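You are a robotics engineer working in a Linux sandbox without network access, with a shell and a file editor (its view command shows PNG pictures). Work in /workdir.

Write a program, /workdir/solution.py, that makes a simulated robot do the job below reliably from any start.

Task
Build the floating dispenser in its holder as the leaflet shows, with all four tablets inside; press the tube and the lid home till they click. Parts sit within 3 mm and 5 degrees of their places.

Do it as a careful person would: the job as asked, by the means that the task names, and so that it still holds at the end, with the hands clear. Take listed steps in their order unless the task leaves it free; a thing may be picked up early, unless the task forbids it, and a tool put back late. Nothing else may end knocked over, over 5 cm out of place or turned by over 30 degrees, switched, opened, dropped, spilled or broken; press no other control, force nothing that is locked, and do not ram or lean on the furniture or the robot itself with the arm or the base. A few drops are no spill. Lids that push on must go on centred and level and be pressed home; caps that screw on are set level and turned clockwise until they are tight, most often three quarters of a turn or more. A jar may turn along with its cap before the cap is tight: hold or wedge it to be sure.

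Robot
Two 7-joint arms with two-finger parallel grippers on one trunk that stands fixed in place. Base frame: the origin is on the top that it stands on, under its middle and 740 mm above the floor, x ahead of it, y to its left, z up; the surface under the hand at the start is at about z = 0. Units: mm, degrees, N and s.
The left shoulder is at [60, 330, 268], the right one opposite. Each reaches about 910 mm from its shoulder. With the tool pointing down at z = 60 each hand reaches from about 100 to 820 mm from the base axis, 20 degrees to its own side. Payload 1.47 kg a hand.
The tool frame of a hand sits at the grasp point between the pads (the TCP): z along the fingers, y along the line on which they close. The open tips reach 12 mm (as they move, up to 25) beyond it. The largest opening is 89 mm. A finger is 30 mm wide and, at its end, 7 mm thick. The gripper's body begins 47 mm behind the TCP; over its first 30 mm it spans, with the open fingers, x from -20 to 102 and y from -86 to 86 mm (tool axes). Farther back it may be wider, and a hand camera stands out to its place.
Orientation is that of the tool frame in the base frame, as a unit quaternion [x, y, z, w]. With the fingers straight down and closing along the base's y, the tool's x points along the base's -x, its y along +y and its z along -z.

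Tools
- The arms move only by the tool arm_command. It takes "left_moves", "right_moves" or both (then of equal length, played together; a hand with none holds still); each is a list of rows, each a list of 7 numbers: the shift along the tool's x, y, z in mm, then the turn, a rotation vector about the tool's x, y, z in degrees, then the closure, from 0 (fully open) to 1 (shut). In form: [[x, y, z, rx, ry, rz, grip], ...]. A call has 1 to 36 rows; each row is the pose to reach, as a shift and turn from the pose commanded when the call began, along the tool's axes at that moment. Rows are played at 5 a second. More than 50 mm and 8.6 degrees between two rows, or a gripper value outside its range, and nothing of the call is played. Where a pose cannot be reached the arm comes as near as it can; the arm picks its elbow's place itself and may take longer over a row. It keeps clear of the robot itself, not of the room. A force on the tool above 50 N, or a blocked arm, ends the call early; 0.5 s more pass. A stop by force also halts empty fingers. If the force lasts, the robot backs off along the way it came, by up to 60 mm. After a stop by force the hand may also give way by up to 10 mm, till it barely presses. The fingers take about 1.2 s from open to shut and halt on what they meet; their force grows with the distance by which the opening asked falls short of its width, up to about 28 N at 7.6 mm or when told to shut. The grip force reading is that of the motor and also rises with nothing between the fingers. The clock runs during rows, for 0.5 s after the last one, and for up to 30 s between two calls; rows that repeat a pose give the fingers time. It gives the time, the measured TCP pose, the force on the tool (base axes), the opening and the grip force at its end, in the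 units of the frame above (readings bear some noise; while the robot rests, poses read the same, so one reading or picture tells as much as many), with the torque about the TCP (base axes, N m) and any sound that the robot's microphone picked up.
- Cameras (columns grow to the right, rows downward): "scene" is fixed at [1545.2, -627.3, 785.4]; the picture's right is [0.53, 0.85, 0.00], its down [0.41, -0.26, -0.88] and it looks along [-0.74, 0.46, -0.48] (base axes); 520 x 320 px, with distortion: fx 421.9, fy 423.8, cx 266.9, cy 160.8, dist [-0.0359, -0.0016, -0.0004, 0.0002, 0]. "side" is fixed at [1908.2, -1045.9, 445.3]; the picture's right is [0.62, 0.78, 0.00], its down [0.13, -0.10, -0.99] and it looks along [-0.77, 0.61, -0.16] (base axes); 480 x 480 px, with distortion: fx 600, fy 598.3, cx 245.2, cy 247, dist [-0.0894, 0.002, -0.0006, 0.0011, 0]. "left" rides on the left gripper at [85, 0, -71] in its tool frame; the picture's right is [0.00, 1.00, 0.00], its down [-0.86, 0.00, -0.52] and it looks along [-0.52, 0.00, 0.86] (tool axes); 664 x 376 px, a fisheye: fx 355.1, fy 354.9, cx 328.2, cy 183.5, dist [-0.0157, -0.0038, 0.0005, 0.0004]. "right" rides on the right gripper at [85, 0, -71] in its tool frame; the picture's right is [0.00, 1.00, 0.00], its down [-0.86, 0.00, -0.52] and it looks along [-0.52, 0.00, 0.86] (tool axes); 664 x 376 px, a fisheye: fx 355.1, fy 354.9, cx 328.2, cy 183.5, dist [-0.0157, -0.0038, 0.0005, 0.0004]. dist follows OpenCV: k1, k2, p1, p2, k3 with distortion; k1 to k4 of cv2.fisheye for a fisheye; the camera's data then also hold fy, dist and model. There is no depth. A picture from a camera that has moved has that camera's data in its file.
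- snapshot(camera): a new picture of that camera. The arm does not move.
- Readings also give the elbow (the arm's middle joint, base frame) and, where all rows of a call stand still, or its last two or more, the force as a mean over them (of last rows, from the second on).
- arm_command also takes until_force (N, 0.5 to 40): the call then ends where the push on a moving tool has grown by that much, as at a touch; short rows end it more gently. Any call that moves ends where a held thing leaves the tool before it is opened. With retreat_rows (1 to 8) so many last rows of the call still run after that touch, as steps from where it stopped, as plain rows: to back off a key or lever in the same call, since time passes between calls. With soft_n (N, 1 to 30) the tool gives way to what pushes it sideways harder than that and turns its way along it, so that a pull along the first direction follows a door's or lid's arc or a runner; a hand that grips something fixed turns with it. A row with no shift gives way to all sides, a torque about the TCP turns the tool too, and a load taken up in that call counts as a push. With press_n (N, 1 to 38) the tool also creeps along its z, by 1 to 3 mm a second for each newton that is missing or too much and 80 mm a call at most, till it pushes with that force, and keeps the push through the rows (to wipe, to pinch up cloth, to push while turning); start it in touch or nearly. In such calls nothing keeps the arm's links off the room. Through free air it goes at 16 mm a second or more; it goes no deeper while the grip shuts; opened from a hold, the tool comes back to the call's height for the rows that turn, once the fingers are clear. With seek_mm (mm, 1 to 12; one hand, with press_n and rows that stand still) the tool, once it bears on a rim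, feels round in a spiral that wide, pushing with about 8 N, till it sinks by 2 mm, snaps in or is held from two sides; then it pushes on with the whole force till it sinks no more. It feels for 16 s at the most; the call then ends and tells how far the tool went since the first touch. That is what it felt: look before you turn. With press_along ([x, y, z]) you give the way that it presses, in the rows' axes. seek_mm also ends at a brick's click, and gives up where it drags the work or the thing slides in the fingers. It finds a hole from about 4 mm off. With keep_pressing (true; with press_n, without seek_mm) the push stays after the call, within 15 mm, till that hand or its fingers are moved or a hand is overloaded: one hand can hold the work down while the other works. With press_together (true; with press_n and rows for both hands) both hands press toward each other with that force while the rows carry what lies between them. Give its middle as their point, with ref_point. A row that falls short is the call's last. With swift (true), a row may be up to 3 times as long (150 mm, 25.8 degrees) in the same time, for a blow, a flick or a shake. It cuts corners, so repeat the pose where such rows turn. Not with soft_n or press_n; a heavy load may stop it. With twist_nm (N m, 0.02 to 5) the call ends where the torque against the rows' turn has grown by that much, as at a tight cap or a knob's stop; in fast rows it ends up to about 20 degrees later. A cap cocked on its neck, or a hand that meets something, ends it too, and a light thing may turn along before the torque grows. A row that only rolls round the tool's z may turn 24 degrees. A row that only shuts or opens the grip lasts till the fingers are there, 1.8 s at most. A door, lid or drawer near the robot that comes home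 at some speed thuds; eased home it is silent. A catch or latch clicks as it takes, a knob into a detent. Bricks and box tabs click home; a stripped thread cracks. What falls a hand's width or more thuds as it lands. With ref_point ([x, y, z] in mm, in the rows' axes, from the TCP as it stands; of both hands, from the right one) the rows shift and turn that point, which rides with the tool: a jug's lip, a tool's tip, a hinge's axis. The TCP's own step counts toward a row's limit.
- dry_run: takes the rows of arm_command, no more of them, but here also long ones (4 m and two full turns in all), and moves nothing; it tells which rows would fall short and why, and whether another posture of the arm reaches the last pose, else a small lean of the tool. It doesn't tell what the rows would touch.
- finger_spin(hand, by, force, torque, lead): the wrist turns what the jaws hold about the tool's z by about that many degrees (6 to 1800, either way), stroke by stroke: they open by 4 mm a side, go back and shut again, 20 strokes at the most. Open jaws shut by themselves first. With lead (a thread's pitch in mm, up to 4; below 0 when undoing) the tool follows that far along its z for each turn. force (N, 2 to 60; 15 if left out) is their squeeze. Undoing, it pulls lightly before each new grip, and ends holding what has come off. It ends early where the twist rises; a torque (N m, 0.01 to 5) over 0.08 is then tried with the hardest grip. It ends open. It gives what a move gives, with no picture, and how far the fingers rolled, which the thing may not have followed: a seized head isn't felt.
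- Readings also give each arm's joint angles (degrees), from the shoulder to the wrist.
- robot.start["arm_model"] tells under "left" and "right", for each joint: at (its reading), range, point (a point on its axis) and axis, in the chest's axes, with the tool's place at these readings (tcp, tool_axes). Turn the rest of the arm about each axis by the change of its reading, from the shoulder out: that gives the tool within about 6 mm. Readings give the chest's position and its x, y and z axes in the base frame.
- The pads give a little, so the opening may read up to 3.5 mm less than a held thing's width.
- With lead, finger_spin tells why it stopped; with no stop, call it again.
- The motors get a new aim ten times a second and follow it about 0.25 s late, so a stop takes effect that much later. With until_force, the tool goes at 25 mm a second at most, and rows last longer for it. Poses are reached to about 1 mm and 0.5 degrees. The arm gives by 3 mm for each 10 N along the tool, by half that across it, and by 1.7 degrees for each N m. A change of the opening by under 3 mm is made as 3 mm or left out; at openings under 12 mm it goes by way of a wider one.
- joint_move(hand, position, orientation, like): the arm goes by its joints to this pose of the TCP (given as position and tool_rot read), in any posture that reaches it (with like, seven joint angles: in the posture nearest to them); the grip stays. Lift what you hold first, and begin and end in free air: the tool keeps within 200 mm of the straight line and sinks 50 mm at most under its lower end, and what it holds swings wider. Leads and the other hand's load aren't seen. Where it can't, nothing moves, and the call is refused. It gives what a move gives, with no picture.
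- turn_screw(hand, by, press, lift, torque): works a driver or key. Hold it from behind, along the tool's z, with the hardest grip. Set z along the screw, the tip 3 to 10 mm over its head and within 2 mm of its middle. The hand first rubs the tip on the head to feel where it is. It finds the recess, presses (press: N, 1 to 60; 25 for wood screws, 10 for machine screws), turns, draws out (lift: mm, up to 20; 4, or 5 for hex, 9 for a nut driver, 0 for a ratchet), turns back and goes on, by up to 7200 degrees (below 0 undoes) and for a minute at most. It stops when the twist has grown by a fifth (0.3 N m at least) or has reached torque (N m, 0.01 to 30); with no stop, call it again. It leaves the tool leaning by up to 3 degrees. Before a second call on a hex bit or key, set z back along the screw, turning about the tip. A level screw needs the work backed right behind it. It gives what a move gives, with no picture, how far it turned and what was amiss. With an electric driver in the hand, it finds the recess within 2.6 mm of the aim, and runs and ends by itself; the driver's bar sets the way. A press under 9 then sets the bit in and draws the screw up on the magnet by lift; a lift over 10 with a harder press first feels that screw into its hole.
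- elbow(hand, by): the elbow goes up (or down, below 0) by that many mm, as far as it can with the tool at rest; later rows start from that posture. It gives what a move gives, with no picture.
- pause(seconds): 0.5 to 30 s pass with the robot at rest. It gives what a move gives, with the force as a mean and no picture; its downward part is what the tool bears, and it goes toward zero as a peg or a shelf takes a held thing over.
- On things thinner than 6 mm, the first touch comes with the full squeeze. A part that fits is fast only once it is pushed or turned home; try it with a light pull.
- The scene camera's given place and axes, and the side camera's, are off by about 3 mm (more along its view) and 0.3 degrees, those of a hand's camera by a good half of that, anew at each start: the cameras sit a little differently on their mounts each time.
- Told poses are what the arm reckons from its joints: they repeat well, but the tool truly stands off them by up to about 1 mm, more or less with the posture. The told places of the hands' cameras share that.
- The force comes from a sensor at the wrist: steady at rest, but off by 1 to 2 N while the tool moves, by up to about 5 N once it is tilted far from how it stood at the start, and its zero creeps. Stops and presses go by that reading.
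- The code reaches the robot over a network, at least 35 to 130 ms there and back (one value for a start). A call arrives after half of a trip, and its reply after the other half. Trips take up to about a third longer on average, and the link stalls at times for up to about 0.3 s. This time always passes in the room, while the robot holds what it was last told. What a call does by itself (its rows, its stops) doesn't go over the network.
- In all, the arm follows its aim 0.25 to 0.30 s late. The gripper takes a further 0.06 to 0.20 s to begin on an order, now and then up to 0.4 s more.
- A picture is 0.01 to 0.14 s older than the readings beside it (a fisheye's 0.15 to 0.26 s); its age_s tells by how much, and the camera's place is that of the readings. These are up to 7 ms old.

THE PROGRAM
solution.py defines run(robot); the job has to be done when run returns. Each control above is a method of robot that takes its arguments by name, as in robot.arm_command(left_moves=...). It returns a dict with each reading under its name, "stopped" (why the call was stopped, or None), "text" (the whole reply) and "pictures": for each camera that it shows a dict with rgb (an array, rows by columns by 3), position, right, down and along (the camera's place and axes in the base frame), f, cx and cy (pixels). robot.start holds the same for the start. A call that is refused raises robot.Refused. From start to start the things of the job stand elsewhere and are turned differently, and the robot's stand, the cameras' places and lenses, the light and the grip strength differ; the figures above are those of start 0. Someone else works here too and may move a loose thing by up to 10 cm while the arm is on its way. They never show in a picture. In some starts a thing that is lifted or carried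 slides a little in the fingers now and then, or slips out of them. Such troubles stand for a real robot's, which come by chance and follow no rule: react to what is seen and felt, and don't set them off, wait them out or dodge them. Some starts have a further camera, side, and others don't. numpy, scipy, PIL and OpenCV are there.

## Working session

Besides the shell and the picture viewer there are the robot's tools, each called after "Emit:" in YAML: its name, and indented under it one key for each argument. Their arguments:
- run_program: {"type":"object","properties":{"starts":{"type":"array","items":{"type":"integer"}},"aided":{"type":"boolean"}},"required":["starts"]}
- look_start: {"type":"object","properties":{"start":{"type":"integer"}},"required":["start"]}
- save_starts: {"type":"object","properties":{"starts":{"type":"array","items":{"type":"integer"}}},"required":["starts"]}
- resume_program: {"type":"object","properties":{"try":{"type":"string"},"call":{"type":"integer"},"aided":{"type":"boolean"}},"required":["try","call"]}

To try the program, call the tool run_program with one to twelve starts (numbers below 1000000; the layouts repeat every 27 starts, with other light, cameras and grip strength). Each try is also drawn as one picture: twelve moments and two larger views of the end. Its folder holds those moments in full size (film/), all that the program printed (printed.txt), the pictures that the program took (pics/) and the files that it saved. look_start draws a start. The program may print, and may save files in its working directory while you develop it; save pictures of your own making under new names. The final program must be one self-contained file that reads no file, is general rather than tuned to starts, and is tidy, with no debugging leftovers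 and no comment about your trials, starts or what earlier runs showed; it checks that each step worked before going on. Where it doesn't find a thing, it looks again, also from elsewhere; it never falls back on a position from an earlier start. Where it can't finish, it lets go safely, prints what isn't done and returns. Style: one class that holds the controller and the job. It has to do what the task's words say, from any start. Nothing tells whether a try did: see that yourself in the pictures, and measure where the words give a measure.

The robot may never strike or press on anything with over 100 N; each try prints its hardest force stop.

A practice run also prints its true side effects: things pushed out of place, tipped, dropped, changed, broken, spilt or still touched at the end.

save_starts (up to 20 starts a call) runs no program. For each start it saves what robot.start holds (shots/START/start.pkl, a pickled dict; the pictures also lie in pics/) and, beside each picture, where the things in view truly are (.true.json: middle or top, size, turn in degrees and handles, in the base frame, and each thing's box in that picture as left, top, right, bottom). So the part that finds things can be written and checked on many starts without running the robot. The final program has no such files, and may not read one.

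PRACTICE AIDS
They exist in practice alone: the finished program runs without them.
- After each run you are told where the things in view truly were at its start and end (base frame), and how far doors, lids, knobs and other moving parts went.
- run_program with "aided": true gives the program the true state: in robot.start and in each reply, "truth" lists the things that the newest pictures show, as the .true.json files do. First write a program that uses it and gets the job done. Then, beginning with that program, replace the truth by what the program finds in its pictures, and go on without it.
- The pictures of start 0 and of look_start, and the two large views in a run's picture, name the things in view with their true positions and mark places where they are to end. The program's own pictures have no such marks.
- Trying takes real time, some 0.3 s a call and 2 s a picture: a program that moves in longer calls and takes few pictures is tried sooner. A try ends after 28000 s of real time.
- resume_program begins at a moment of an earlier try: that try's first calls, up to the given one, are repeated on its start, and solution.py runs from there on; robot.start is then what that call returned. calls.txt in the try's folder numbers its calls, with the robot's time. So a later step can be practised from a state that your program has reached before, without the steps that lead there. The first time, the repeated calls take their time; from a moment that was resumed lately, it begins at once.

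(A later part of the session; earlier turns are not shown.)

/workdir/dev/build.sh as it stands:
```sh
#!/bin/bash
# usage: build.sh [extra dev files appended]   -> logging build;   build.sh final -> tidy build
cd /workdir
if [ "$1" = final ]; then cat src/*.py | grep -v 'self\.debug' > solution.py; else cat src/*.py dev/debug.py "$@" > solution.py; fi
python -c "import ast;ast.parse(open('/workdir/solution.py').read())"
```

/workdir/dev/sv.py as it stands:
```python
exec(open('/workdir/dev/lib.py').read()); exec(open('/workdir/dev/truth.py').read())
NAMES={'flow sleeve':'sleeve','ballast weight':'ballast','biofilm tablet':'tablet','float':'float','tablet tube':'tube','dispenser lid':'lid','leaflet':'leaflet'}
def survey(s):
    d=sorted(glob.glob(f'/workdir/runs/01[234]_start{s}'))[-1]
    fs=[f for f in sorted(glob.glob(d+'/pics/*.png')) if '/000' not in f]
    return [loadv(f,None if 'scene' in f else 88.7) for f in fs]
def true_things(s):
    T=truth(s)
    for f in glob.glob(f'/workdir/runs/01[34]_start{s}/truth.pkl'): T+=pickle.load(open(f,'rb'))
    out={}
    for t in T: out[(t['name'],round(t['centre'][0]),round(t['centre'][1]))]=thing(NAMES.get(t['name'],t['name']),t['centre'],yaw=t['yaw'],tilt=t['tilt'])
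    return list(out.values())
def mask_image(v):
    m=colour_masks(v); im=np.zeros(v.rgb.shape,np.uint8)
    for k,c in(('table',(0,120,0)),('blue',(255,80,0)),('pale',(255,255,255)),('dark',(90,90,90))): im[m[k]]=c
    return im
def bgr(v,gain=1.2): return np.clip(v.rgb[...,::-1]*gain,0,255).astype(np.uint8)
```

```bash
cd /workdir && sed -n 690,1020p src/60_job.py
```

```text
        self.loose.append(thing(LOOKS_LIKE.get(part.kind, part.kind), place[0], part.axis,
                                match=1.0, pointing=part.axis, tints=[float(part.kind == "tablet")] * 3))
        self.straight(hand, hover_position(part, *self.pose(hand)), step=20)

    def fetch(self, kind):
        """Takes a part of a kind upright into a hand, after standing it up or shifting it if need be."""
        for _ in range(5):
            self.search(kind)
            parts = self.candidates(kind)
            options = [(*grasp, part) for part in parts for grasp in [self.direct_grasp(part)] if grasp]
            if options:
                _, hand, rot, part = min(options, key=lambda each: each[0] + 5 * (each[3].match < 0.68))
                if hand in self.sockets:
                    self.take(hand, part, rot, PARTS[kind].grip, kind)
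                    return hand
                self.find_axis(hand)
                continue
            part = self.study(min(parts, key=lambda each: np.linalg.norm(each.centre[:2] - self.holder[:2])))
            if part is None or self.direct_grasp(part):
                continue
            if not self.shift(part) and not any(self.shift(other) for other in self.blockers(part)):
                if self.slack == MOST_SLACK:
                    self.forget(part)
                raise Cramped(f"the {kind} can't be taken where it is")
        raise Setback(f"the {kind} did not come to hand")

    def blockers(self, part):
        """The loose parts without which another one could be taken."""
        return (other for other in self.loose if other is not part and np.linalg.norm(other.centre - part.centre) < 140
                and next(self.shifting_grasps(part, 0.0, [part, other]), None))

    def tip_over(self, disc):
        """Pushes a disc that stands on its edge over with the shut fingers; tells whether there was a way."""
        shape, options = PARTS[disc.kind], []
        for way in (disc.axis, -disc.axis):
            fallen = resting(disc.kind, disc.centre + way * (shape.radius + shape.height / 2))
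            room = clearances([part_balls(fallen)], self.obstacles(HANDS[0], [disc])).min()
            for rot in (attitude(heading(way) + yaw, tilt) for yaw in range(0, 360, 90) for tilt in (0, -25, 25)):
                begin = pushing_position(disc, way, rot)
                end, above = begin + PUSH_STROKE * way, hover_position(disc, begin, rot)
                line = [(place, rot) for start in (above, end) for place in np.linspace(start, begin, 4)]
                for hand in HANDS:
                    gap = self.hand_gaps(hand, line, 0.0, without=[disc]).min()
                    if gap > 4 and room > -5:
                        cost = self.effort(hand, above, rot) + max(0.0, 20 - min(gap, room)) / 4 + 20 * (1 + rot[2, 2])
                        options.append((cost, hand, begin, rot, [above, end], fallen))
        for _, hand, begin, rot, (above, end), fallen in self.workable(options):
            self.opening[hand] = 0.0
            self.travel(hand, above, rot)
            if not self.feel(hand, begin, 6.0):
                self.feel(hand, end, 6.0)
            self.debug("tipped", hand, yaw_and_tilt(rot), self.pose(hand)[0] - end, fallen.centre, self.readings["stopped"] is not None)
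            self.straight(hand, self.pose(hand)[0] + above - begin, step=20)
            disc.centre, disc.axis, disc.tints = fallen.centre, fallen.axis, []
            self.study(disc)
            return True
        return False

    def shift(self, part):
        """Leaves a loose part on a free spot, upright or nearer to that; tells whether there was a way."""
        if is_on_edge(part) and self.tip_over(part):
            return True
        plan = self.rearrangement(part)
        if plan:
            hand, rot, goal = plan
            is_ballast = len(self.built) <= BUILD_ORDER.index("ballast") and any(
                part is each for each in self.candidates("ballast"))
            self.take(hand, part, rot, shifting_grip(part), "ballast" if is_ballast else part.kind)
            self.put_down(hand, goal)
        return plan is not None

    def retrieve(self, kind):
        """Takes a part that has fallen onto the holder or the dispenser to a free spot."""
        part = self.search_holder(kind)
        if part is None:
            return
        offset = part.centre - self.seat(self.active, kind).centre
        if np.linalg.norm(offset[:2]) < 10 if kind in DROPPED_IN else np.linalg.norm(offset) < 4:
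            return self.count_in(self.active)
        self.forget(*(each for each in self.loose if np.linalg.norm(each.centre - part.centre) < 30))
        plan = self.rearrangement(part)
        if plan is None:
            raise Cramped(f"the fallen {kind} can't be taken where it is")
        hand, rot, goal = plan
        self.approach(hand, part, rot, shifting_grip(part))
        seen = fit_freely([*part.views, self.look(hand)], part, 0.3)
        self.debug("refit", seen.centre, seen.axis, seen.support, self.pics)
        self.lift(hand, seen, seen, rot, shifting_grip(part))
        self.put_down(hand, goal)

    def clear_way(self, kind):
        """Shifts those parts that the next one, once it is in, would leave the hands no room to take."""
        for later in BUILD_ORDER[len(self.built) + 1:]:
            self.search(later)
            near = [part for part in self.candidates(later) if np.linalg.norm(part.centre[:2] - self.holder[:2]) < 220]
            self.built.append(self.seat(HANDS[0], kind))
            cramped = [part for part in near if not self.direct_grasp(part, [part])]
            self.built.pop()
            for part in cramped:
                if self.shift(part):
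                    break

    def study(self, part):
        """Takes a good look at a part; gives it as now known, or None if it is not there."""
        self.focus = part.centre.copy()
        across = [yaw for yaw in range(0, 360, 15) if abs(level(yaw) @ part.axis) < 0.8]
        for hand, pos, rot in self.viewpoints(part.centre, 250, (0, 15, 30, -20), 22, yaws=across):
            self.opening[hand] = FULL_OPENING
            self.travel(hand, pos, rot)
            return self.locate(hand, part)
        self.forget(part)
        return None

    def insert(self, hand):
        """Lowers the held part onto its seat, or as far as the fingers go with a part that is dropped in."""
        kind, yaw = self.held.kind, self.insertion_yaw(hand)
        shape, seat = PARTS[kind], self.seat(hand, kind)
        over = seat.centre + UP * (self.mouth() - foot_of(seat))
        self.travel(hand, *self.holding_pose(over + 30 * UP, yaw))
        for _ in range(3):
            if not self.measure_held(hand) or abs(righting_tilt(self.held)) > 12:
                raise Setback(f"the {kind} sits badly in the fingers")
            pos, rot = self.holding_pose(over + 8 * UP, yaw)
            self.straight(hand, pos, rot, step=15)
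            self.settle(hand, pos, rot)
            pos = self.holding_pose(seat.centre, yaw)[0]
            if kind in DROPPED_IN:
                pos[2] = self.mouth() + tip_reach(shape.width)
            self.feel(hand, pos - 6 * UP, 3.0 if kind in DROPPED_IN else 5.0)
            self.debug("down", kind, self.pose(hand)[0] - pos, self.readings[hand + "_wrist_force"], self.readings["stopped"] is not None)
            if self.pose(hand)[0][2] > pos[2] + 4:
                self.play(hand, [self.pose(hand)] * 3, press_n=8, seek_mm=3)
                self.debug("seek", kind, self.pose(hand)[0] - pos, self.readings[hand + "_wrist_force"], self.readings["stopped"], self.readings["text"].splitlines()[-2][:200])
                self.ease_off(hand)
            if self.pose(hand)[0][2] < pos[2] + 4:
                return
            self.straight(hand, [*self.pose(hand)[0][:2], self.holding_pose(over, yaw)[0][2] + 20], step=15)
        raise Setback(f"the {kind} does not go in")

    def ease_off(self, hand):
        """Takes the load off the hand before it lets go or draws back."""
        self.play(hand, [self.pose(hand)] * 5, press_n=2)
        self.debug("eased", self.pose(hand)[0], self.readings[hand + "_wrist_force"], self.clicked)

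    def press(self, hand, kind):
        """Presses straight down, harder each time, till a click is heard, and eases off."""
        for force in PRESS_FORCES[kind]:
            if not self.clicked:
                self.play(hand, [self.pose(hand)] * 5, press_n=force)
                self.debug("press", force, self.pose(hand)[0], self.readings[hand + "_wrist_force"], self.clicked)
        self.ease_off(hand)

    def press_from_above(self, hand, part):
        """Presses a part home with the finger tips."""
        pos = part.centre + UP * (PARTS[part.kind].height / 2 + tip_reach(PRESSING_OPENING))
        attitudes = [attitude(yaw) for yaw in range(0, 360, 15)]
        for _, _, rot in islice(self.grasps(part, PARTS[part.kind].height, [hand], attitudes, self.built), 1):
            self.opening[hand] = PRESSING_OPENING
            self.travel(hand, pos + 40 * UP, rot)
            self.settle(hand, pos + 20 * UP, rot)
            if self.feel(hand, pos - 5 * UP, 5.0):
                self.press(hand, part.kind)
            self.straight(hand, pos + 50 * UP, step=20)

    def tip_over_ballast(self, hand):
        """If the camera shows the ballast on its edge, tips it over with one finger inside the sleeve.
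        Tells whether it tried."""
        view = self.look(hand)
        sleeve = fit_from_above(view, self.built[0])
        disc = fit_on_edge(view, sleeve)
        self.debug("edge", sleeve.centre, disc.centre, heading(disc.axis), disc.support, self.pics)
        if disc.support <= 0.4:
            return False
        side = disc.axis * np.copysign(1.0, (sleeve.centre - disc.centre) @ disc.axis)
        pos = sleeve.centre * [1, 1, 0] + side * (TIPPING_START + TIPPING_OPENING / 2)
        pos[2] = disc.centre[2] + 8 + tip_reach(TIPPING_OPENING)
        options = [(self.effort(hand, pos, rot), hand, pos, rot, [pos + 70 * UP])
                   for rot in (attitude(heading(side) + each) for each in (-90, 90))
                   if self.hand_gaps(hand, [(pos, rot)], TIPPING_OPENING, without=self.built).min() > 3]
        for _, _, _, rot, _ in self.workable(options):
            self.opening[hand] = TIPPING_OPENING
            self.travel(hand, pos + 70 * UP, rot)
            self.settle(hand, pos + 38 * UP - 5 * side, rot)
            for aim in (pos + 14 * UP - 5 * side, pos + 14 * UP, pos, pos - TIPPING_STROKE * side):
                self.feel(hand, aim, 6.0)
                self.debug("tip", self.pose(hand)[0] - aim, self.readings[hand + "_wrist_force"], self.readings["stopped"] is not None)
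                if np.linalg.norm(self.pose(hand)[0] - aim) > 5:
                    break
            self.straight(hand, [*(pos - TIPPING_STROKE / 2 * side)[:2], self.pose(hand)[0][2] + 10], step=10)
            self.straight(hand, self.pose(hand)[0] + 60 * UP, step=20)
            return True
        return False

    def build_in(self, hand):
        """Puts the held part into the dispenser and presses it home if it is one that clicks."""
        kind = self.held.kind
        self.insert(hand)
        if kind in PRESS_FORCES:
            self.press(hand, kind)
        if kind in DROPPED_IN:
            self.straight(hand, self.pose(hand)[0] + 1.2 * UP)
        self.count_in(hand)
        self.release(hand, 8.0 if kind in DROPPED_IN else 16.0)
        self.straight(hand, [*self.pose(hand)[0][:2], self.mouth() + 55], step=20)

    def count_in(self, hand):
        """Takes the next part to be in the dispenser, until that hand has checked it."""
        self.built.append(self.seat(hand, BUILD_ORDER[len(self.built)]))
        self.sockets, self.unchecked = {}, hand

    def check(self, hand):
        """Makes sure that the newest part is in its place and has clicked if it should."""
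        part = self.built[-1]
        view = self.inspect(hand)
        for _ in range(3):
            if not view and part.kind == "ballast" and self.tip_over_ballast(hand):
                view = self.inspect(hand)
        if not view:
            self.unchecked, self.focus = None, self.built.pop().centre * [1, 1, 0]
            raise Setback(f"the {part.kind} is not seen in its place")
        for _ in range(2):
            if part.kind in PRESS_FORCES and not self.clicked:
                self.press_from_above(hand, part)
                self.sockets = {}
        if part.kind in PRESS_FORCES and not self.clicked:
            self.faults.append(f"the {part.kind} did not click")
        if part.kind == "tablet" and "tablet" not in BUILD_ORDER[len(self.built):] and not lies_flat(view, part):
            self.faults.append("the tablets do not all lie flat")
        self.note(f"the {part.kind} is in")
        self.unchecked, self.clicked, self.setbacks, self.slack = None, False, 0, 0.0

    def back_off(self, hand):
        """Draws a hand up into free air; each setback in a row tries it in another direction."""
        pos, rot = self.pose(hand)
        shoulder = min((chain.points[0] for chain in self.chains.values()), key=lambda each: np.linalg.norm(each - pos))
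        way = UP + (-rot[:, 2], 0.0, level(heading(pos - shoulder)))[(self.setbacks - 1) % 3]
        floor = LOOSE_TOP
        if np.linalg.norm(pos[:2] - self.holder[:2]) < 120:
            way, floor = UP - rot[:, 2], self.mouth()
        balls = np.vstack([hand_balls(self.width(hand))[0]] + ([part_balls(self.held)] if self.held else []))
        rise = floor + 20 - placed_balls(balls, pos, rot)[:, 2].min()
        self.straight(hand, pos + way / way[2] * max(rise, 0.0), step=20)

    def recover(self):
        """Gets the active hand empty and into free air after a setback."""
        hand = self.active
        if hand is None:
            return
        if self.held and self.width(hand) < PARTS[self.held.kind].width - 6:
            kind, self.focus, self.held = self.held.kind, self.pose(hand)[0] * [1, 1, 0], None
            if np.linalg.norm(self.focus[:2] - self.holder[:2]) < 90 and kind == BUILD_ORDER[len(self.built)]:
                self.count_in(hand)
        if self.held is None:
            self.opening[hand] = max(self.width(hand), self.opening[hand], 30.0)
        self.back_off(hand)
        if self.setbacks % 3 == 2:
            self.park(hand)
        if self.held:
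            self.sockets = {}
            self.put_down(hand, self.resting_slant(hand))

    def resting_slant(self, hand):
        """The slant of the held part's axis at which it is easiest to put down, upright if that can be."""
        part = in_base(self.held, *self.pose(hand))
        goals = [goal for goal in (0.0, lying_slant(part.kind), 180.0) if abs(righting_tilt(self.held, goal)) < 88]
        return next((goal for goal in goals if self.resting_place(hand, self.held, goal, part)), 0.0)

    def let_go(self):
        """Leaves the hands empty and out of the way; a part that can't be taken elsewhere is lowered where it is."""
        for attempt in range(6):
            self.setbacks = attempt + 1
            try:
                if self.held and attempt >= 3:
                    self.feel(self.active, self.pose(self.active)[0] * [1, 1, 0], 4.0)
                    self.release(self.active, FINGER_ROOM)
                self.recover()
                if self.active:
                    self.park(self.active)
                return
            except self.mishaps as setback:
                self.note(f"setback: {setback}")

    # ---- the whole job -------------------------------------------------------------------------
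    def advance(self):
        """Builds the next part in."""
        if self.setbacks:
            self.recover()
        for hand in HANDS:
            if hand not in self.calibrated and not self.built:
                self.calibrate(hand)
        if not self.unchecked:
            near_holder = np.linalg.norm(self.focus[:2] - self.holder[:2]) < 125
            self.retrieving = self.setbacks > 0 and near_holder and not self.clicked and not self.retrieving
            if self.retrieving:
                self.retrieve(BUILD_ORDER[len(self.built)])
                self.retrieving = False
        if not self.unchecked:
            kind = BUILD_ORDER[len(self.built)]
            if kind in ("tube", "float") and self.setbacks < 3:
                self.clear_way(kind)
            self.build_in(self.fetch(kind))
        self.check(self.unchecked)

    def run(self):
        """Builds the dispenser, going on after each setback, and tells what is not done."""
        try:
            self.survey()
            while self.unchecked or len(self.built) < len(BUILD_ORDER):
                try:
                    self.advance()
                except self.mishaps as setback:
                    self.note(f"setback: {setback}")
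                    self.setbacks += 1
                    self.slack = min(self.slack + 10 * isinstance(setback, Cramped), MOST_SLACK)
                    if self.setbacks > MOST_SETBACKS:
                        raise
        except self.mishaps as setback:
            print(f"Stopped: {setback}.")
        undone = [f"the {kind} is not in" for kind in BUILD_ORDER[len(self.built) - bool(self.unchecked):]]
        undone += self.faults
        self.let_go()
        print("Not done: " + "; ".join(undone) + "." if undone else "Done: the dispenser is built.")


def run(robot):
    DispenserBuilder(robot).run()
```

```bash
cd /workdir && bash dev/build.sh final && python dev/lint.py; wc -l solution.py; cp solution.py /tmp/final_A.py; rm -rf /tmp/src_A; cp -r src /tmp/src_A
```

```text
lines 2125 long []
unused top set()
unused methods []
unused methods []
unused methods []
unused methods []
attrs stored only set()
unused local ground_maps {'count'}
words []
2125 solution.py
```

Emit:
run_program:
  starts: [206,207,208,209,210,211,212,213,214,215,216,217]

```text
start 206: the program ran to its end; ended at 440 s after 292 calls; force stops 0; side effects: none; picture: runs/067_start206/film.png
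truly, at the start (base frame, mm): flow sleeve middle [629.0, -6.0, 29.0], turned -115.0 degrees; ballast weight middle [493.0, -167.0, 7.0], turned 121.0 degrees; biofilm tablet middle [686.0, -189.0, 8.0], turned -55.0 degrees; biofilm tablet middle [436.0, -81.0, 8.0], turned -7.0 degrees; biofilm tablet middle [549.0, 13.0, 8.0], turned -81.0 degrees; biofilm tablet middle [547.0, 95.0, 8.0], turned 24.0 degrees; float middle [176.0, 24.0, 19.0], turned -22.0 degrees; tablet tube middle [352.0, 141.0, 27.0], turned 56.0 degrees; dispenser lid middle [485.0, 191.0, 9.0], turned -75.0 degrees; leaflet middle [506.0, 366.0, 133.0], turned 7.0 degrees
truly, at the end (base frame, mm): flow sleeve middle [451.0, 30.0, 41.0], turned -100.0 degrees; ballast weight middle [451.0, 30.0, 23.0], turned 137.0 degrees; biofilm tablet middle [451.0, 30.0, 90.0], turned -23.0 degrees; biofilm tablet middle [450.0, 31.0, 58.0], turned -15.0 degrees; biofilm tablet middle [451.0, 30.0, 74.0], turned -82.0 degrees; biofilm tablet middle [451.0, 31.0, 42.0], turned -38.0 degrees; float middle [451.0, 30.0, 123.0], turned -57.0 degrees; tablet tube middle [451.0, 30.0, 93.0], turned -1.0 degrees; dispenser lid middle [451.0, 30.0, 151.0], turned -80.0 degrees; leaflet middle [506.0, 366.0, 133.0], turned 7.0 degrees
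  74.0 s  the sleeve is in
  98.8 s  the ballast is in
 179.1 s  the tube is in
 193.4 s  setback: the fingers closed to 0.0 mm, which is no tablet
 216.1 s  setback: the tablet is not where or as it was seen
 275.9 s  the tablet is in
 303.2 s  the tablet is in
 331.0 s  the tablet is in
 371.2 s  the tablet is in
 401.5 s  the float is in
 432.6 s  the lid is in
Done: the dispenser is built.

start 207: the program ran to its end; ended at 582 s after 362 calls; force stops 0; side effects: none; picture: runs/067_start207/film.png
truly, at the start (base frame, mm): flow sleeve middle [438.0, -186.0, 29.0], turned 1.0 degrees; ballast weight middle [163.0, -179.0, 7.0], turned 27.0 degrees; biofilm tablet middle [370.0, -128.0, 8.0], turned -63.0 degrees; biofilm tablet middle [276.0, -285.0, 8.0], turned -168.0 degrees; biofilm tablet middle [307.0, -219.0, 8.0], turned 152.0 degrees; biofilm tablet middle [363.0, -332.0, 8.0], turned 180.0 degrees; float middle [321.0, 205.0, 19.0], turned 31.0 degrees; tablet tube middle [122.0, -49.0, 27.0], turned -129.0 degrees; dispenser lid middle [357.0, -12.0, 9.0], turned 77.0 degrees; leaflet middle [593.0, -149.0, 133.0], turned -90.0 degrees
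truly, at the end (base frame, mm): flow sleeve middle [279.0, -100.0, 41.0], turned 24.0 degrees; biofilm tablet middle [280.0, -100.0, 74.0], turned -44.0 degrees; biofilm tablet middle [280.0, -101.0, 58.0], turned -136.0 degrees; biofilm tablet middle [280.0, -101.0, 90.0], turned 157.0 degrees; biofilm tablet middle [280.0, -99.0, 42.0], turned -133.0 degrees; float middle [279.0, -100.0, 123.0], turned 16.0 degrees; tablet tube middle [279.0, -100.0, 93.0], turned 113.0 degrees; dispenser lid middle [279.0, -100.0, 151.0], turned 72.0 degrees
  86.1 s  the sleeve is in
 141.6 s  setback: the ballast slipped out of the fingers
 144.9 s  setback: the ballast is not where or as it was seen
 216.0 s  the ballast is in
 267.4 s  setback: the tube slipped out of the fingers
 340.2 s  the tube is in
 371.6 s  the tablet is in
 399.4 s  the tablet is in
 430.6 s  the tablet is in
 473.9 s  the tablet is in
 541.7 s  the float is in
 574.1 s  the lid is in
Done: the dispenser is built.

start 208: the program ran to its end; ended at 383 s after 269 calls; force stops 0; side effects: none; picture: runs/067_start208/film.png
truly, at the start (base frame, mm): flow sleeve middle [602.0, -115.0, 29.0], turned -101.0 degrees; ballast weight middle [368.0, -92.0, 7.0], turned -141.0 degrees; biofilm tablet middle [478.0, 173.0, 8.0], turned 157.0 degrees; biofilm tablet middle [666.0, -37.0, 8.0], turned -145.0 degrees; biofilm tablet middle [726.0, -180.0, 8.0], turned -49.0 degrees; biofilm tablet middle [602.0, -44.0, 8.0], turned 178.0 degrees; float middle [202.0, -63.0, 19.0], turned 35.0 degrees; tablet tube middle [283.0, 110.0, 27.0], turned 85.0 degrees; dispenser lid middle [603.0, 160.0, 9.0], turned -90.0 degrees
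truly, at the end (base frame, mm): flow sleeve middle [551.0, 30.0, 41.0], turned -82.0 degrees; ballast weight middle [549.0, 29.0, 23.0], turned -144.0 degrees; biofilm tablet middle [550.0, 29.0, 58.0], turned 139.0 degrees; biofilm tablet middle [551.0, 29.0, 74.0], turned -136.0 degrees; biofilm tablet middle [552.0, 30.0, 90.0], turned -19.0 degrees; biofilm tablet middle [550.0, 28.0, 42.0], turned -180.0 degrees; float middle [551.0, 30.0, 123.0], turned 5.0 degrees; tablet tube middle [551.0, 30.0, 93.0], turned 157.0 degrees; dispenser lid middle [551.0, 30.0, 151.0], turned -100.0 degrees
  56.0 s  setback: the sleeve is not where or as it was seen
  78.1 s  the sleeve is in
 100.6 s  the ballast is in
 197.7 s  the tube is in
 222.1 s  the tablet is in
 251.5 s  the tablet is in
 276.9 s  the tablet is in
 305.4 s  the tablet is in
 337.8 s  the float is in
 377.7 s  the lid is in
Done: the dispenser is built.

start 209: the program ran to its end; ended at 403 s after 270 calls; force stops 0; side effects: none; picture: runs/067_start209/film.png
truly, at the start (base frame, mm): flow sleeve middle [720.0, 122.0, 29.0], turned -130.0 degrees; ballast weight middle [624.0, -202.0, 7.0], turned 125.0 degrees; biofilm tablet middle [435.0, -203.0, 8.0], turned -99.0 degrees; biofilm tablet middle [313.0, -36.0, 8.0], turned -7.0 degrees; biofilm tablet middle [205.0, 34.0, 8.0], turned 73.0 degrees; biofilm tablet middle [212.0, 190.0, 8.0], turned -82.0 degrees; float middle [674.0, -63.0, 19.0], turned 116.0 degrees; tablet tube middle [505.0, 199.0, 27.0], turned 154.0 degrees; dispenser lid middle [297.0, -133.0, 9.0], turned -131.0 degrees; leaflet middle [475.0, -354.0, 133.0], turned 180.0 degrees
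truly, at the end (base frame, mm): flow sleeve middle [450.0, -29.0, 41.0], turned -160.0 degrees; ballast weight middle [451.0, -29.0, 23.0], turned 142.0 degrees; biofilm tablet middle [450.0, -29.0, 74.0], turned -75.0 degrees; biofilm tablet middle [450.0, -30.0, 42.0], turned 17.0 degrees; biofilm tablet middle [450.0, -29.0, 58.0], turned 111.0 degrees; biofilm tablet middle [450.0, -28.0, 90.0], turned -104.0 degrees; float middle [451.0, -30.0, 123.0], turned 127.0 degrees; tablet tube middle [450.0, -29.0, 93.0], turned 125.0 degrees; dispenser lid middle [450.0, -29.0, 151.0], turned -145.0 degrees; leaflet middle [475.0, -354.0, 133.0], turned 180.0 degrees
  89.0 s  the sleeve is in
 127.2 s  the ballast is in
 205.0 s  the tube is in
 233.7 s  the tablet is in
 263.5 s  the tablet is in
 290.7 s  the tablet is in
 327.1 s  the tablet is in
 353.0 s  the float is in
 397.1 s  the lid is in
Done: the dispenser is built.

start 210: the program ran to its end; ended at 541 s after 352 calls; force stops 0; side effects: none; picture: runs/067_start210/film.png
truly, at the start (base frame, mm): flow sleeve middle [255.0, 309.0, 29.0], turned 168.0 degrees; ballast weight middle [464.0, 62.0, 7.0], turned -160.0 degrees; biofilm tablet middle [447.0, -51.0, 8.0], turned 35.0 degrees; biofilm tablet middle [159.0, -43.0, 8.0], turned 28.0 degrees; biofilm tablet middle [472.0, -236.0, 8.0], turned -105.0 degrees; biofilm tablet middle [309.0, -138.0, 8.0], turned -59.0 degrees; float middle [470.0, 305.0, 19.0], turned 138.0 degrees; tablet tube middle [175.0, -218.0, 27.0], turned -141.0 degrees; dispenser lid middle [395.0, -173.0, 9.0], turned -176.0 degrees; leaflet middle [669.0, -172.0, 133.0], turned -85.0 degrees
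truly, at the end (base frame, mm): flow sleeve middle [330.0, -50.0, 41.0], turned 139.0 degrees; ballast weight middle [331.0, -50.0, 23.0], turned -163.0 degrees; biofilm tablet middle [329.0, -50.0, 42.0], turned 53.0 degrees; biofilm tablet middle [330.0, -49.0, 90.0], turned 9.0 degrees; biofilm tablet middle [329.0, -49.0, 58.0], turned -74.0 degrees; biofilm tablet middle [331.0, -50.0, 74.0], turned -46.0 degrees; float middle [329.0, -51.0, 123.0], turned 89.0 degrees; tablet tube middle [330.0, -50.0, 93.0], turned -93.0 degrees; dispenser lid middle [330.0, -50.0, 151.0], turned -165.0 degrees
 106.2 s  the sleeve is in
 128.1 s  the ballast is in
 150.2 s  setback: the tube slipped out of the fingers
 220.9 s  setback: the tube slipped out of the fingers
 254.9 s  setback: the tablet did not come down on the table
 352.2 s  the tube is in
 375.3 s  the tablet is in
 404.5 s  the tablet is in
 431.2 s  the tablet is in
 456.2 s  the tablet is in
 503.6 s  the float is in
 533.5 s  the lid is in
Done: the dispenser is built.

start 211: the program ran to its end; ended at 456 s after 307 calls; force stops 0; side effects: none; picture: runs/067_start211/film.png
truly, at the start (base frame, mm): flow sleeve middle [504.0, -298.0, 29.0], turned 120.0 degrees; ballast weight middle [272.0, -200.0, 7.0], turned 133.0 degrees; biofilm tablet middle [334.0, -71.0, 8.0], turned -115.0 degrees; biofilm tablet middle [482.0, -57.0, 8.0], turned -74.0 degrees; biofilm tablet middle [548.0, -157.0, 8.0], turned 165.0 degrees; biofilm tablet middle [642.0, -244.0, 8.0], turned -32.0 degrees; float middle [191.0, 208.0, 19.0], turned 11.0 degrees; tablet tube middle [192.0, -78.0, 27.0], turned 59.0 degrees; dispenser lid middle [462.0, -440.0, 9.0], turned 1.0 degrees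; leaflet middle [682.0, 12.0, 133.0], turned -55.0 degrees
truly, at the end (base frame, mm): flow sleeve middle [410.0, -156.0, 41.0], turned 140.0 degrees; ballast weight middle [411.0, -156.0, 23.0], turned 147.0 degrees; biofilm tablet middle [412.0, -156.0, 58.0], turned -118.0 degrees; biofilm tablet middle [412.0, -156.0, 42.0], turned -90.0 degrees; biofilm tablet middle [410.0, -156.0, 74.0], turned 153.0 degrees; biofilm tablet middle [410.0, -156.0, 90.0], turned -12.0 degrees; float middle [410.0, -155.0, 123.0], turned -50.0 degrees; tablet tube middle [410.0, -156.0, 93.0], turned 61.0 degrees; dispenser lid middle [410.0, -156.0, 151.0], turned 41.0 degrees
  82.6 s  the sleeve is in
 115.9 s  the ballast is in
 178.5 s  the tube is in
 205.3 s  the tablet is in
 229.5 s  the tablet is in
 257.2 s  the tablet is in
 299.2 s  the tablet is in
 314.9 s  setback: the float slipped out of the fingers
 331.7 s  setback: the float slipped out of the fingers
 367.1 s  setback: the float slipped out of the fingers
 381.0 s  setback: the float slipped out of the fingers
 414.2 s  the float is in
 449.8 s  the lid is in
Done: the dispenser is built.

start 212: the program ran to its end; ended at 444 s after 283 calls; force stops 0; side effects: none; picture: runs/067_start212/film.png
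truly, at the start (base frame, mm): flow sleeve middle [165.0, 233.0, 29.0], turned 49.0 degrees; ballast weight middle [371.0, 218.0, 7.0], turned -26.0 degrees; biofilm tablet middle [232.0, 16.0, 8.0], turned -107.0 degrees; biofilm tablet middle [300.0, -269.0, 8.0], turned 22.0 degrees; biofilm tablet middle [244.0, 150.0, 8.0], turned -152.0 degrees; biofilm tablet middle [366.0, -199.0, 8.0], turned 47.0 degrees; float middle [437.0, 383.0, 19.0], turned -152.0 degrees; tablet tube middle [259.0, 359.0, 27.0], turned -70.0 degrees; dispenser lid middle [464.0, -211.0, 9.0], turned 30.0 degrees; leaflet middle [688.0, -66.0, 133.0], turned -86.0 degrees
truly, at the end (base frame, mm): flow sleeve middle [331.0, 50.0, 41.0], turned -40.0 degrees; ballast weight middle [331.0, 49.0, 23.0], turned -38.0 degrees; biofilm tablet middle [331.0, 49.0, 42.0], turned -87.0 degrees; biofilm tablet middle [331.0, 48.0, 74.0], turned 48.0 degrees; biofilm tablet middle [332.0, 50.0, 90.0], turned -180.0 degrees; biofilm tablet middle [330.0, 48.0, 58.0], turned 56.0 degrees; float middle [331.0, 50.0, 123.0], turned 148.0 degrees; tablet tube middle [331.0, 50.0, 93.0], turned -154.0 degrees; dispenser lid middle [331.0, 50.0, 151.0], turned 30.0 degrees
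 105.5 s  setback: the sleeve is not where or as it was seen
 132.7 s  the sleeve is in
 162.6 s  the ballast is in
 234.0 s  the tube is in
 265.7 s  the tablet is in
 295.5 s  the tablet is in
 326.6 s  the tablet is in
 365.6 s  the tablet is in
 406.9 s  the float is in
 435.5 s  the lid is in
Done: the dispenser is built.

start 213: the program ran to its end; ended at 420 s after 284 calls; force stops 0; side effects: none; picture: runs/067_start213/film.png
truly, at the start (base frame, mm): flow sleeve middle [146.0, 19.0, 29.0], turned 10.0 degrees; ballast weight middle [248.0, 233.0, 7.0], turned 151.0 degrees; biofilm tablet middle [353.0, 60.0, 8.0], turned -127.0 degrees; biofilm tablet middle [510.0, -237.0, 8.0], turned 97.0 degrees; biofilm tablet middle [443.0, -44.0, 8.0], turned -164.0 degrees; biofilm tablet middle [399.0, -337.0, 8.0], turned 62.0 degrees; float middle [403.0, 262.0, 19.0], turned 72.0 degrees; tablet tube middle [447.0, 83.0, 27.0], turned -84.0 degrees; dispenser lid middle [167.0, -152.0, 9.0], turned 38.0 degrees; leaflet middle [678.0, -130.0, 133.0], turned -97.0 degrees
truly, at the end (base frame, mm): flow sleeve middle [330.0, -100.0, 41.0], turned 3.0 degrees; ballast weight middle [331.0, -100.0, 23.0], turned 104.0 degrees; biofilm tablet middle [330.0, -101.0, 58.0], turned -138.0 degrees; biofilm tablet middle [331.0, -100.0, 74.0], turned 132.0 degrees; biofilm tablet middle [329.0, -101.0, 42.0], turned -162.0 degrees; biofilm tablet middle [331.0, -100.0, 90.0], turned 103.0 degrees; float middle [330.0, -100.0, 123.0], turned 22.0 degrees; tablet tube middle [330.0, -100.0, 93.0], turned -117.0 degrees; dispenser lid middle [330.0, -100.0, 151.0], turned 43.0 degrees
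  63.9 s  setback: the sleeve is not where or as it was seen
  86.0 s  the sleeve is in
 139.2 s  the ballast is in
 224.3 s  the tube is in
 246.2 s  the tablet is in
 272.5 s  the tablet is in
 297.1 s  the tablet is in
 326.6 s  the tablet is in
 367.1 s  the float is in
 413.7 s  the lid is in
Done: the dispenser is built.

start 214: the program ran to its end; ended at 446 s after 297 calls; force stops 0; side effects: none; picture: runs/067_start214/film.png
truly, at the start (base frame, mm): flow sleeve middle [247.0, 3.0, 29.0], turned 146.0 degrees; ballast weight middle [260.0, 114.0, 7.0], turned -6.0 degrees; biofilm tablet middle [362.0, 4.0, 8.0], turned 10.0 degrees; biofilm tablet middle [163.0, -205.0, 8.0], turned -24.0 degrees; biofilm tablet middle [480.0, -106.0, 8.0], turned -88.0 degrees; biofilm tablet middle [349.0, -348.0, 8.0], turned 29.0 degrees; float middle [455.0, 164.0, 19.0], turned -78.0 degrees; tablet tube middle [443.0, -195.0, 27.0], turned 30.0 degrees; dispenser lid middle [224.0, -373.0, 9.0], turned -133.0 degrees; leaflet middle [686.0, -237.0, 133.0], turned -85.0 degrees
truly, at the end (base frame, mm): flow sleeve middle [330.0, -151.0, 41.0], turned 121.0 degrees; ballast weight middle [331.0, -150.0, 23.0], turned -31.0 degrees; biofilm tablet middle [332.0, -150.0, 42.0], turned -3.0 degrees; biofilm tablet middle [330.0, -151.0, 90.0], turned -25.0 degrees; biofilm tablet middle [331.0, -151.0, 58.0], turned -83.0 degrees; biofilm tablet middle [329.0, -151.0, 74.0], turned 48.0 degrees; float middle [331.0, -150.0, 123.0], turned -88.0 degrees; tablet tube middle [330.0, -151.0, 93.0], turned 110.0 degrees; dispenser lid middle [330.0, -151.0, 151.0], turned -81.0 degrees
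  88.0 s  the sleeve is in
 116.1 s  the ballast is in
 244.0 s  the tube is in
 270.5 s  the tablet is in
 293.5 s  the tablet is in
 321.3 s  the tablet is in
 352.6 s  the tablet is in
 380.6 s  the float is in
 439.5 s  the lid is in
Done: the dispenser is built.

start 215: the program ran to its end; ended at 3163 s after 1875 calls; force stops 0; side effects: none; picture: runs/067_start215/film.png
truly, at the start (base frame, mm): flow sleeve middle [265.0, -71.0, 29.0], turned -95.0 degrees; ballast weight middle [233.0, 142.0, 7.0], turned -70.0 degrees; biofilm tablet middle [68.0, 128.0, 8.0], turned -41.0 degrees; biofilm tablet middle [324.0, 160.0, 8.0], turned 47.0 degrees; biofilm tablet middle [433.0, 149.0, 8.0], turned -26.0 degrees; biofilm tablet middle [193.0, -213.0, 8.0], turned 104.0 degrees; float middle [531.0, 291.0, 19.0], turned 131.0 degrees; tablet tube middle [146.0, -50.0, 27.0], turned -46.0 degrees; dispenser lid middle [420.0, 34.0, 9.0], turned -138.0 degrees; leaflet middle [601.0, -83.0, 133.0], turned -85.0 degrees
truly, at the end (base frame, mm): flow sleeve middle [281.0, 50.0, 41.0], turned -84.0 degrees; biofilm tablet middle [281.0, 51.0, 58.0], turned 37.0 degrees; biofilm tablet middle [280.0, 50.0, 42.0], turned -6.0 degrees; biofilm tablet middle [280.0, 50.0, 90.0], turned 126.0 degrees; float middle [280.0, 51.0, 123.0], turned 82.0 degrees; tablet tube middle [281.0, 50.0, 93.0], turned -98.0 degrees; dispenser lid middle [281.0, 50.0, 151.0], turned -148.0 degrees
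  86.4 s  the sleeve is in
  97.9 s  setback: the ballast slipped out of the fingers
 444.2 s  setback: the ballast did not come to hand
 480.0 s  setback: the ballast is not where or as it was seen
 500.7 s  setback: the ballast is not where or as it was seen
 761.2 s  setback: the ballast is not where or as it was seen
1144.5 s  setback: the ballast did not come to hand
1378.0 s  setback: the fingers closed to 35.7 mm, which is no ballast
1402.8 s  setback: the fingers closed to 35.9 mm, which is no ballast
1428.4 s  setback: the fingers closed to 35.3 mm, which is no ballast
1465.1 s  setback: the fingers closed to 35.9 mm, which is no ballast
1774.8 s  setback: the ballast did not come to hand
2097.9 s  setback: the ballast did not come to hand
2198.8 s  setback: the ballast is not where or as it was seen
2355.4 s  setback: the ballast is not where or as it was seen
2515.4 s  setback: the ballast is not where or as it was seen
2799.2 s  the ballast is in
2857.1 s  setback: the tube slipped out of the fingers
2939.4 s  the tube is in
2964.5 s  the tablet is in
2988.4 s  the tablet is in
3023.7 s  the tablet is in
3043.2 s  setback: the tablet slipped out of the fingers
3089.3 s  the tablet is in
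3123.7 s  the float is in
3155.8 s  the lid is in
Done: the dispenser is built.

start 216: the program ran to its end; ended at 408 s after 277 calls; force stops 0; side effects: none; picture: runs/067_start216/film.png
truly, at the start (base frame, mm): flow sleeve middle [680.0, -201.0, 29.0], turned -107.0 degrees; ballast weight middle [333.0, -98.0, 7.0], turned -118.0 degrees; biofilm tablet middle [618.0, 93.0, 8.0], turned 31.0 degrees; biofilm tablet middle [737.0, -1.0, 8.0], turned -122.0 degrees; biofilm tablet middle [437.0, -14.0, 8.0], turned 80.0 degrees; biofilm tablet middle [673.0, 22.0, 8.0], turned -109.0 degrees; float middle [327.0, 191.0, 19.0], turned 103.0 degrees; tablet tube middle [497.0, -150.0, 27.0], turned -79.0 degrees; dispenser lid middle [686.0, -118.0, 9.0], turned -25.0 degrees
truly, at the end (base frame, mm): flow sleeve middle [601.0, -20.0, 41.0], turned -87.0 degrees; ballast weight middle [600.0, -20.0, 23.0], turned -133.0 degrees; biofilm tablet middle [602.0, -19.0, 90.0], turned 28.0 degrees; biofilm tablet middle [600.0, -19.0, 58.0], turned -115.0 degrees; biofilm tablet middle [601.0, -20.0, 42.0], turned 75.0 degrees; biofilm tablet middle [601.0, -20.0, 74.0], turned -132.0 degrees; float middle [601.0, -20.0, 123.0], turned 63.0 degrees; tablet tube middle [601.0, -20.0, 93.0], turned -89.0 degrees; dispenser lid middle [601.0, -20.0, 151.0], turned -10.0 degrees
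  78.3 s  the sleeve is in
 103.8 s  the ballast is in
 212.3 s  the tube is in
 238.7 s  the tablet is in
 268.1 s  the tablet is in
 291.6 s  the tablet is in
 329.7 s  the tablet is in
 372.9 s  the float is in
 400.3 s  the lid is in
Done: the dispenser is built.

start 217: the program ran to its end; ended at 420 s after 284 calls; force stops 0; side effects: none; picture: runs/067_start217/film.png
truly, at the start (base frame, mm): flow sleeve middle [218.0, 137.0, 29.0], turned 70.0 degrees; ballast weight middle [161.0, -51.0, 7.0], turned -75.0 degrees; biofilm tablet middle [395.0, 154.0, 8.0], turned 99.0 degrees; biofilm tablet middle [257.0, -176.0, 8.0], turned 176.0 degrees; biofilm tablet middle [200.0, -272.0, 8.0], turned -127.0 degrees; biofilm tablet middle [400.0, 57.0, 8.0], turned -59.0 degrees; float middle [521.0, 242.0, 19.0], turned 170.0 degrees; tablet tube middle [435.0, -187.0, 27.0], turned -89.0 degrees; dispenser lid middle [230.0, 19.0, 9.0], turned -20.0 degrees; leaflet middle [654.0, -173.0, 133.0], turned -91.0 degrees
truly, at the end (base frame, mm): flow sleeve middle [330.0, -49.0, 41.0], turned 38.0 degrees; ballast weight middle [331.0, -50.0, 23.0], turned -59.0 degrees; biofilm tablet middle [331.0, -50.0, 42.0], turned 82.0 degrees; biofilm tablet middle [330.0, -48.0, 74.0], turned -163.0 degrees; biofilm tablet middle [330.0, -48.0, 90.0], turned -143.0 degrees; biofilm tablet middle [331.0, -50.0, 58.0], turned -72.0 degrees; float middle [330.0, -49.0, 123.0], turned 125.0 degrees; tablet tube middle [330.0, -49.0, 93.0], turned -165.0 degrees; dispenser lid middle [330.0, -49.0, 151.0], turned -4.0 degrees
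  80.8 s  the sleeve is in
 117.1 s  the ballast is in
 178.2 s  the tube is in
 206.5 s  the tablet is in
 230.6 s  the tablet is in
 258.7 s  the tablet is in
 312.1 s  the tablet is in
 368.0 s  the float is in
 412.9 s  the lid is in
Done: the dispenser is built.
```

View /workdir/runs/067_start215/film.png

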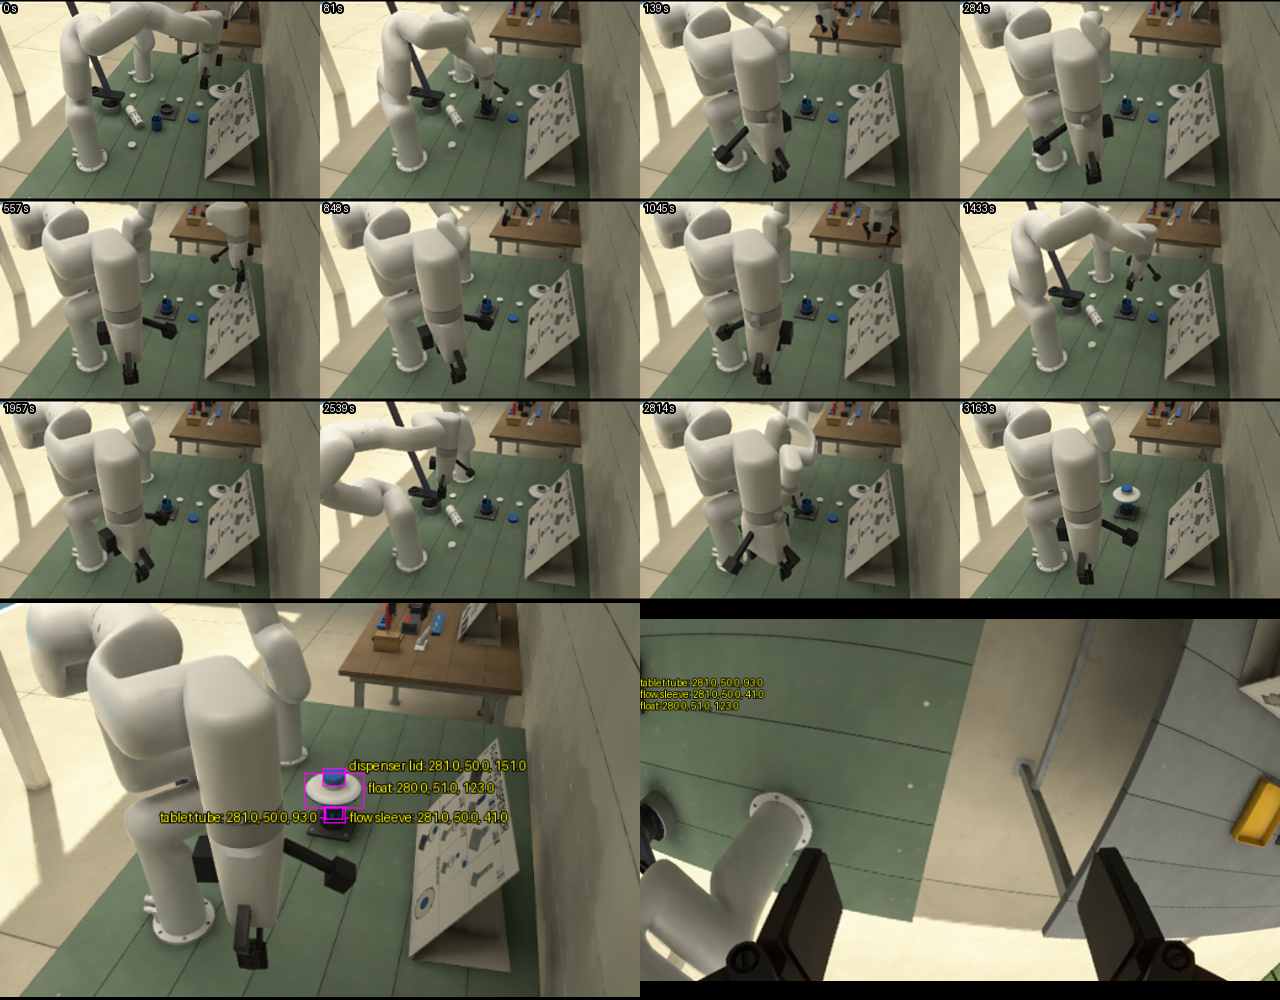

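```bash
cd /workdir && ls runs/067_start215 && ls runs/067_start215/pics | wc -l && ls runs/067_start215/pics | head -30 && sed -n 60,140p runs/067_start215/calls.txt | cut -c1-110; cat dev/rl.py dev/pv.py dev/debug.py
```

```text
calls.txt
film
film.png
pics
printed.txt
solution.py
1036
000_left.json
000_left.png
000_right.json
000_right.png
000_scene.json
000_scene.png
000_side.json
000_side.png
004_right.json
004_right.png
007_left.json
007_left.png
009_right.json
009_right.png
011_left.json
011_left.png
021_left.json
021_left.png
024_left.json
024_left.png
028_left.json
028_left.png
035_right.json
035_right.png
038_right.json
038_right.png
041_right.json
041_right.png
045_right.json
045_right.png
60 102.3 s arm_command
61 103.3 s joint_move
62 103.4 s snapshot
63 106.7 s arm_command
64 107.7 s joint_move
65 107.8 s snapshot
66 111.4 s arm_command
67 111.5 s snapshot
68 116.4 s arm_command
69 119.4 s arm_command
70 119.5 s snapshot
71 122.5 s arm_command
72 123.6 s joint_move
73 123.7 s snapshot
74 125.2 s joint_move
75 126.8 s arm_command
76 127.8 s joint_move
77 127.9 s snapshot
78 129.9 s arm_command
79 130.0 s snapshot
80 134.8 s arm_command
81 136.7 s joint_move
82 139.1 s arm_command
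83 140.4 s joint_move
84 140.5 s snapshot
85 144.1 s arm_command
86 145.4 s joint_move
87 145.5 s snapshot
88 148.1 s arm_command
89 148.2 s snapshot
90 153.3 s arm_command
91 154.5 s arm_command
92 156.3 s joint_move
93 156.3 s snapshot
94 158.4 s arm_command
95 158.5 s snapshot
96 162.5 s arm_command
97 163.9 s joint_move
98 164.0 s snapshot
99 167.9 s arm_command
100 169.2 s joint_move
101 172.7 s arm_command
102 174.4 s joint_move
103 174.5 s snapshot
104 178.3 s arm_command
105 179.5 s joint_move
106 179.5 s snapshot
107 181.3 s arm_command
108 182.4 s joint_move
109 182.4 s snapshot
110 184.4 s arm_command
111 185.5 s joint_move
112 185.6 s snapshot
113 189.2 s arm_command
114 191.2 s joint_move
115 191.3 s snapshot
116 195.2 s arm_command
117 196.6 s joint_move
118 196.7 s snapshot
119 200.3 s arm_command
120 201.6 s joint_move
121 201.7 s snapshot
122 203.7 s arm_command
123 204.7 s joint_move
124 204.7 s snapshot
125 207.7 s arm_command
126 209.0 s joint_move
127 209.0 s snapshot
128 211.3 s arm_command
129 212.3 s joint_move
130 212.4 s snapshot
131 215.1 s arm_command
132 216.5 s joint_move
133 216.6 s snapshot
134 217.9 s arm_command
135 222.7 s arm_command
136 223.8 s arm_command
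137 225.5 s joint_move
138 226.5 s arm_command
139 226.6 s snapshot
140 228.1 s arm_command
# run-log helpers
import os,re; os.chdir('/tmp')
exec(open('/workdir/dev/sv.py').read())
def runview(run,i):
    L=open(f'/workdir/runs/{run}/pics.txt').read().splitlines()[i].split()
    return loadv([f for f in sorted(glob.glob(f'/workdir/runs/{run}/pics/*.png'),key=lambda f:int(os.path.basename(f).split('_')[0])) if '/000' not in f][i],float(L[2]),np.array(L[3:],float))
def vec(s): return np.array(s.split(),float)
def inspects(pattern):
    for d in sorted(glob.glob(f'/workdir/runs/{pattern}')):
        run=os.path.basename(d)
        if not os.path.exists(d+'/log.txt'): continue
        for l in open(d+'/log.txt'):
            m=re.search(r'inspect (\w+) (\w+) \[(.*?)\] (\S+) (\w+) (\d+) (\d+)',l)
            if m: yield run,int(m[7]),int(m[6]),vec(m[3])
def crop(v,c,half,scale=3,gain=1.5):
    u=project(v,c); M=np.array([[scale,0,scale*(half-u[0])],[0,scale,scale*(half-u[1])]])
    return cv2.warpAffine(np.clip(v.rgb[...,::-1]*gain,0,255).astype(np.uint8),M,(int(2*half*scale),)*2,flags=cv2.INTER_CUBIC)
# pv.py run idx idx ... : tiles raw pictures
exec(open('/workdir/dev/rl.py').read())
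ims=[]; run=None
for a in sys.argv[1:]:
    if not a.isdigit(): run=a; continue
    im=bgr(runview(run,int(a)),1.3); cv2.putText(im,f'{run[4:]} #{a}',(5,20),0,.6,(0,255,255),2); ims.append(im)
tile(ims,2 if len(ims)<=6 else 3,size=None if len(ims)<=6 else (470,266))


LOG, PICS = open("log.txt", "w"), open("pics.txt", "w")


def _note(self, text):
    print(f"{self.readings['clock']:6.1f} s  {text}", file=LOG, flush=True)
    if text.startswith("setback"):
        print(f"{self.readings['clock']:6.1f} s  {text[:100]}")
        self.dump()
        import sys, traceback
        if isinstance(sys.exc_info()[1], (ValueError, IndexError, cv2.error)):
            print("ODD ERROR"); traceback.print_exc(file=LOG)


def _picture(self, hand):
    self.pics = getattr(self, "pics", -1) + 1
    print(self.pics, hand, self.width(hand), *self.mounts[hand], file=PICS, flush=True)


def _dump(self):
    import pickle
    strip = lambda parts: [SimpleNamespace(**{**vars(each), "view": None}) for each in parts]
    state = {k: v for k, v in vars(self).items() if k not in ("robot", "furniture", "readings", "loose", "survey", "mishaps")}
    state.update(loose=strip(self.loose), readings={k: v for k, v in self.readings.items() if k != "pictures"})
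    pickle.dump(state, open(f"state{self.readings['clock']:.0f}.pkl", "wb"))


def _debug(self, *values):
    np.set_printoptions(precision=2, suppress=True, linewidth=200)
    print(f"{self.readings['clock']:6.1f}  .", *(round(each, 2) if isinstance(each, float) else np.round(each, 2) if isinstance(each, list) and not any(isinstance(x, str) for x in each) else each for each in values), file=LOG, flush=True)


DispenserBuilder.note, DispenserBuilder.debug_picture, DispenserBuilder.dump, DispenserBuilder.debug = _note, _picture, _dump, _debug

_play = DispenserBuilder.play


def _watched(self, hand, poses, **options):
    try:
        return _play(self, hand, poses, **options)
    finally:
        if self.furniture and len(self.parked_arm) == 2:
            gap = clearances([arm_balls(self.chains[hand], self.angles(hand))], self.furniture.values()).min()
            if gap < 6:
                self.debug("ARMGAP", hand, float(gap), self.angles(hand))


DispenserBuilder.play = _watched
```

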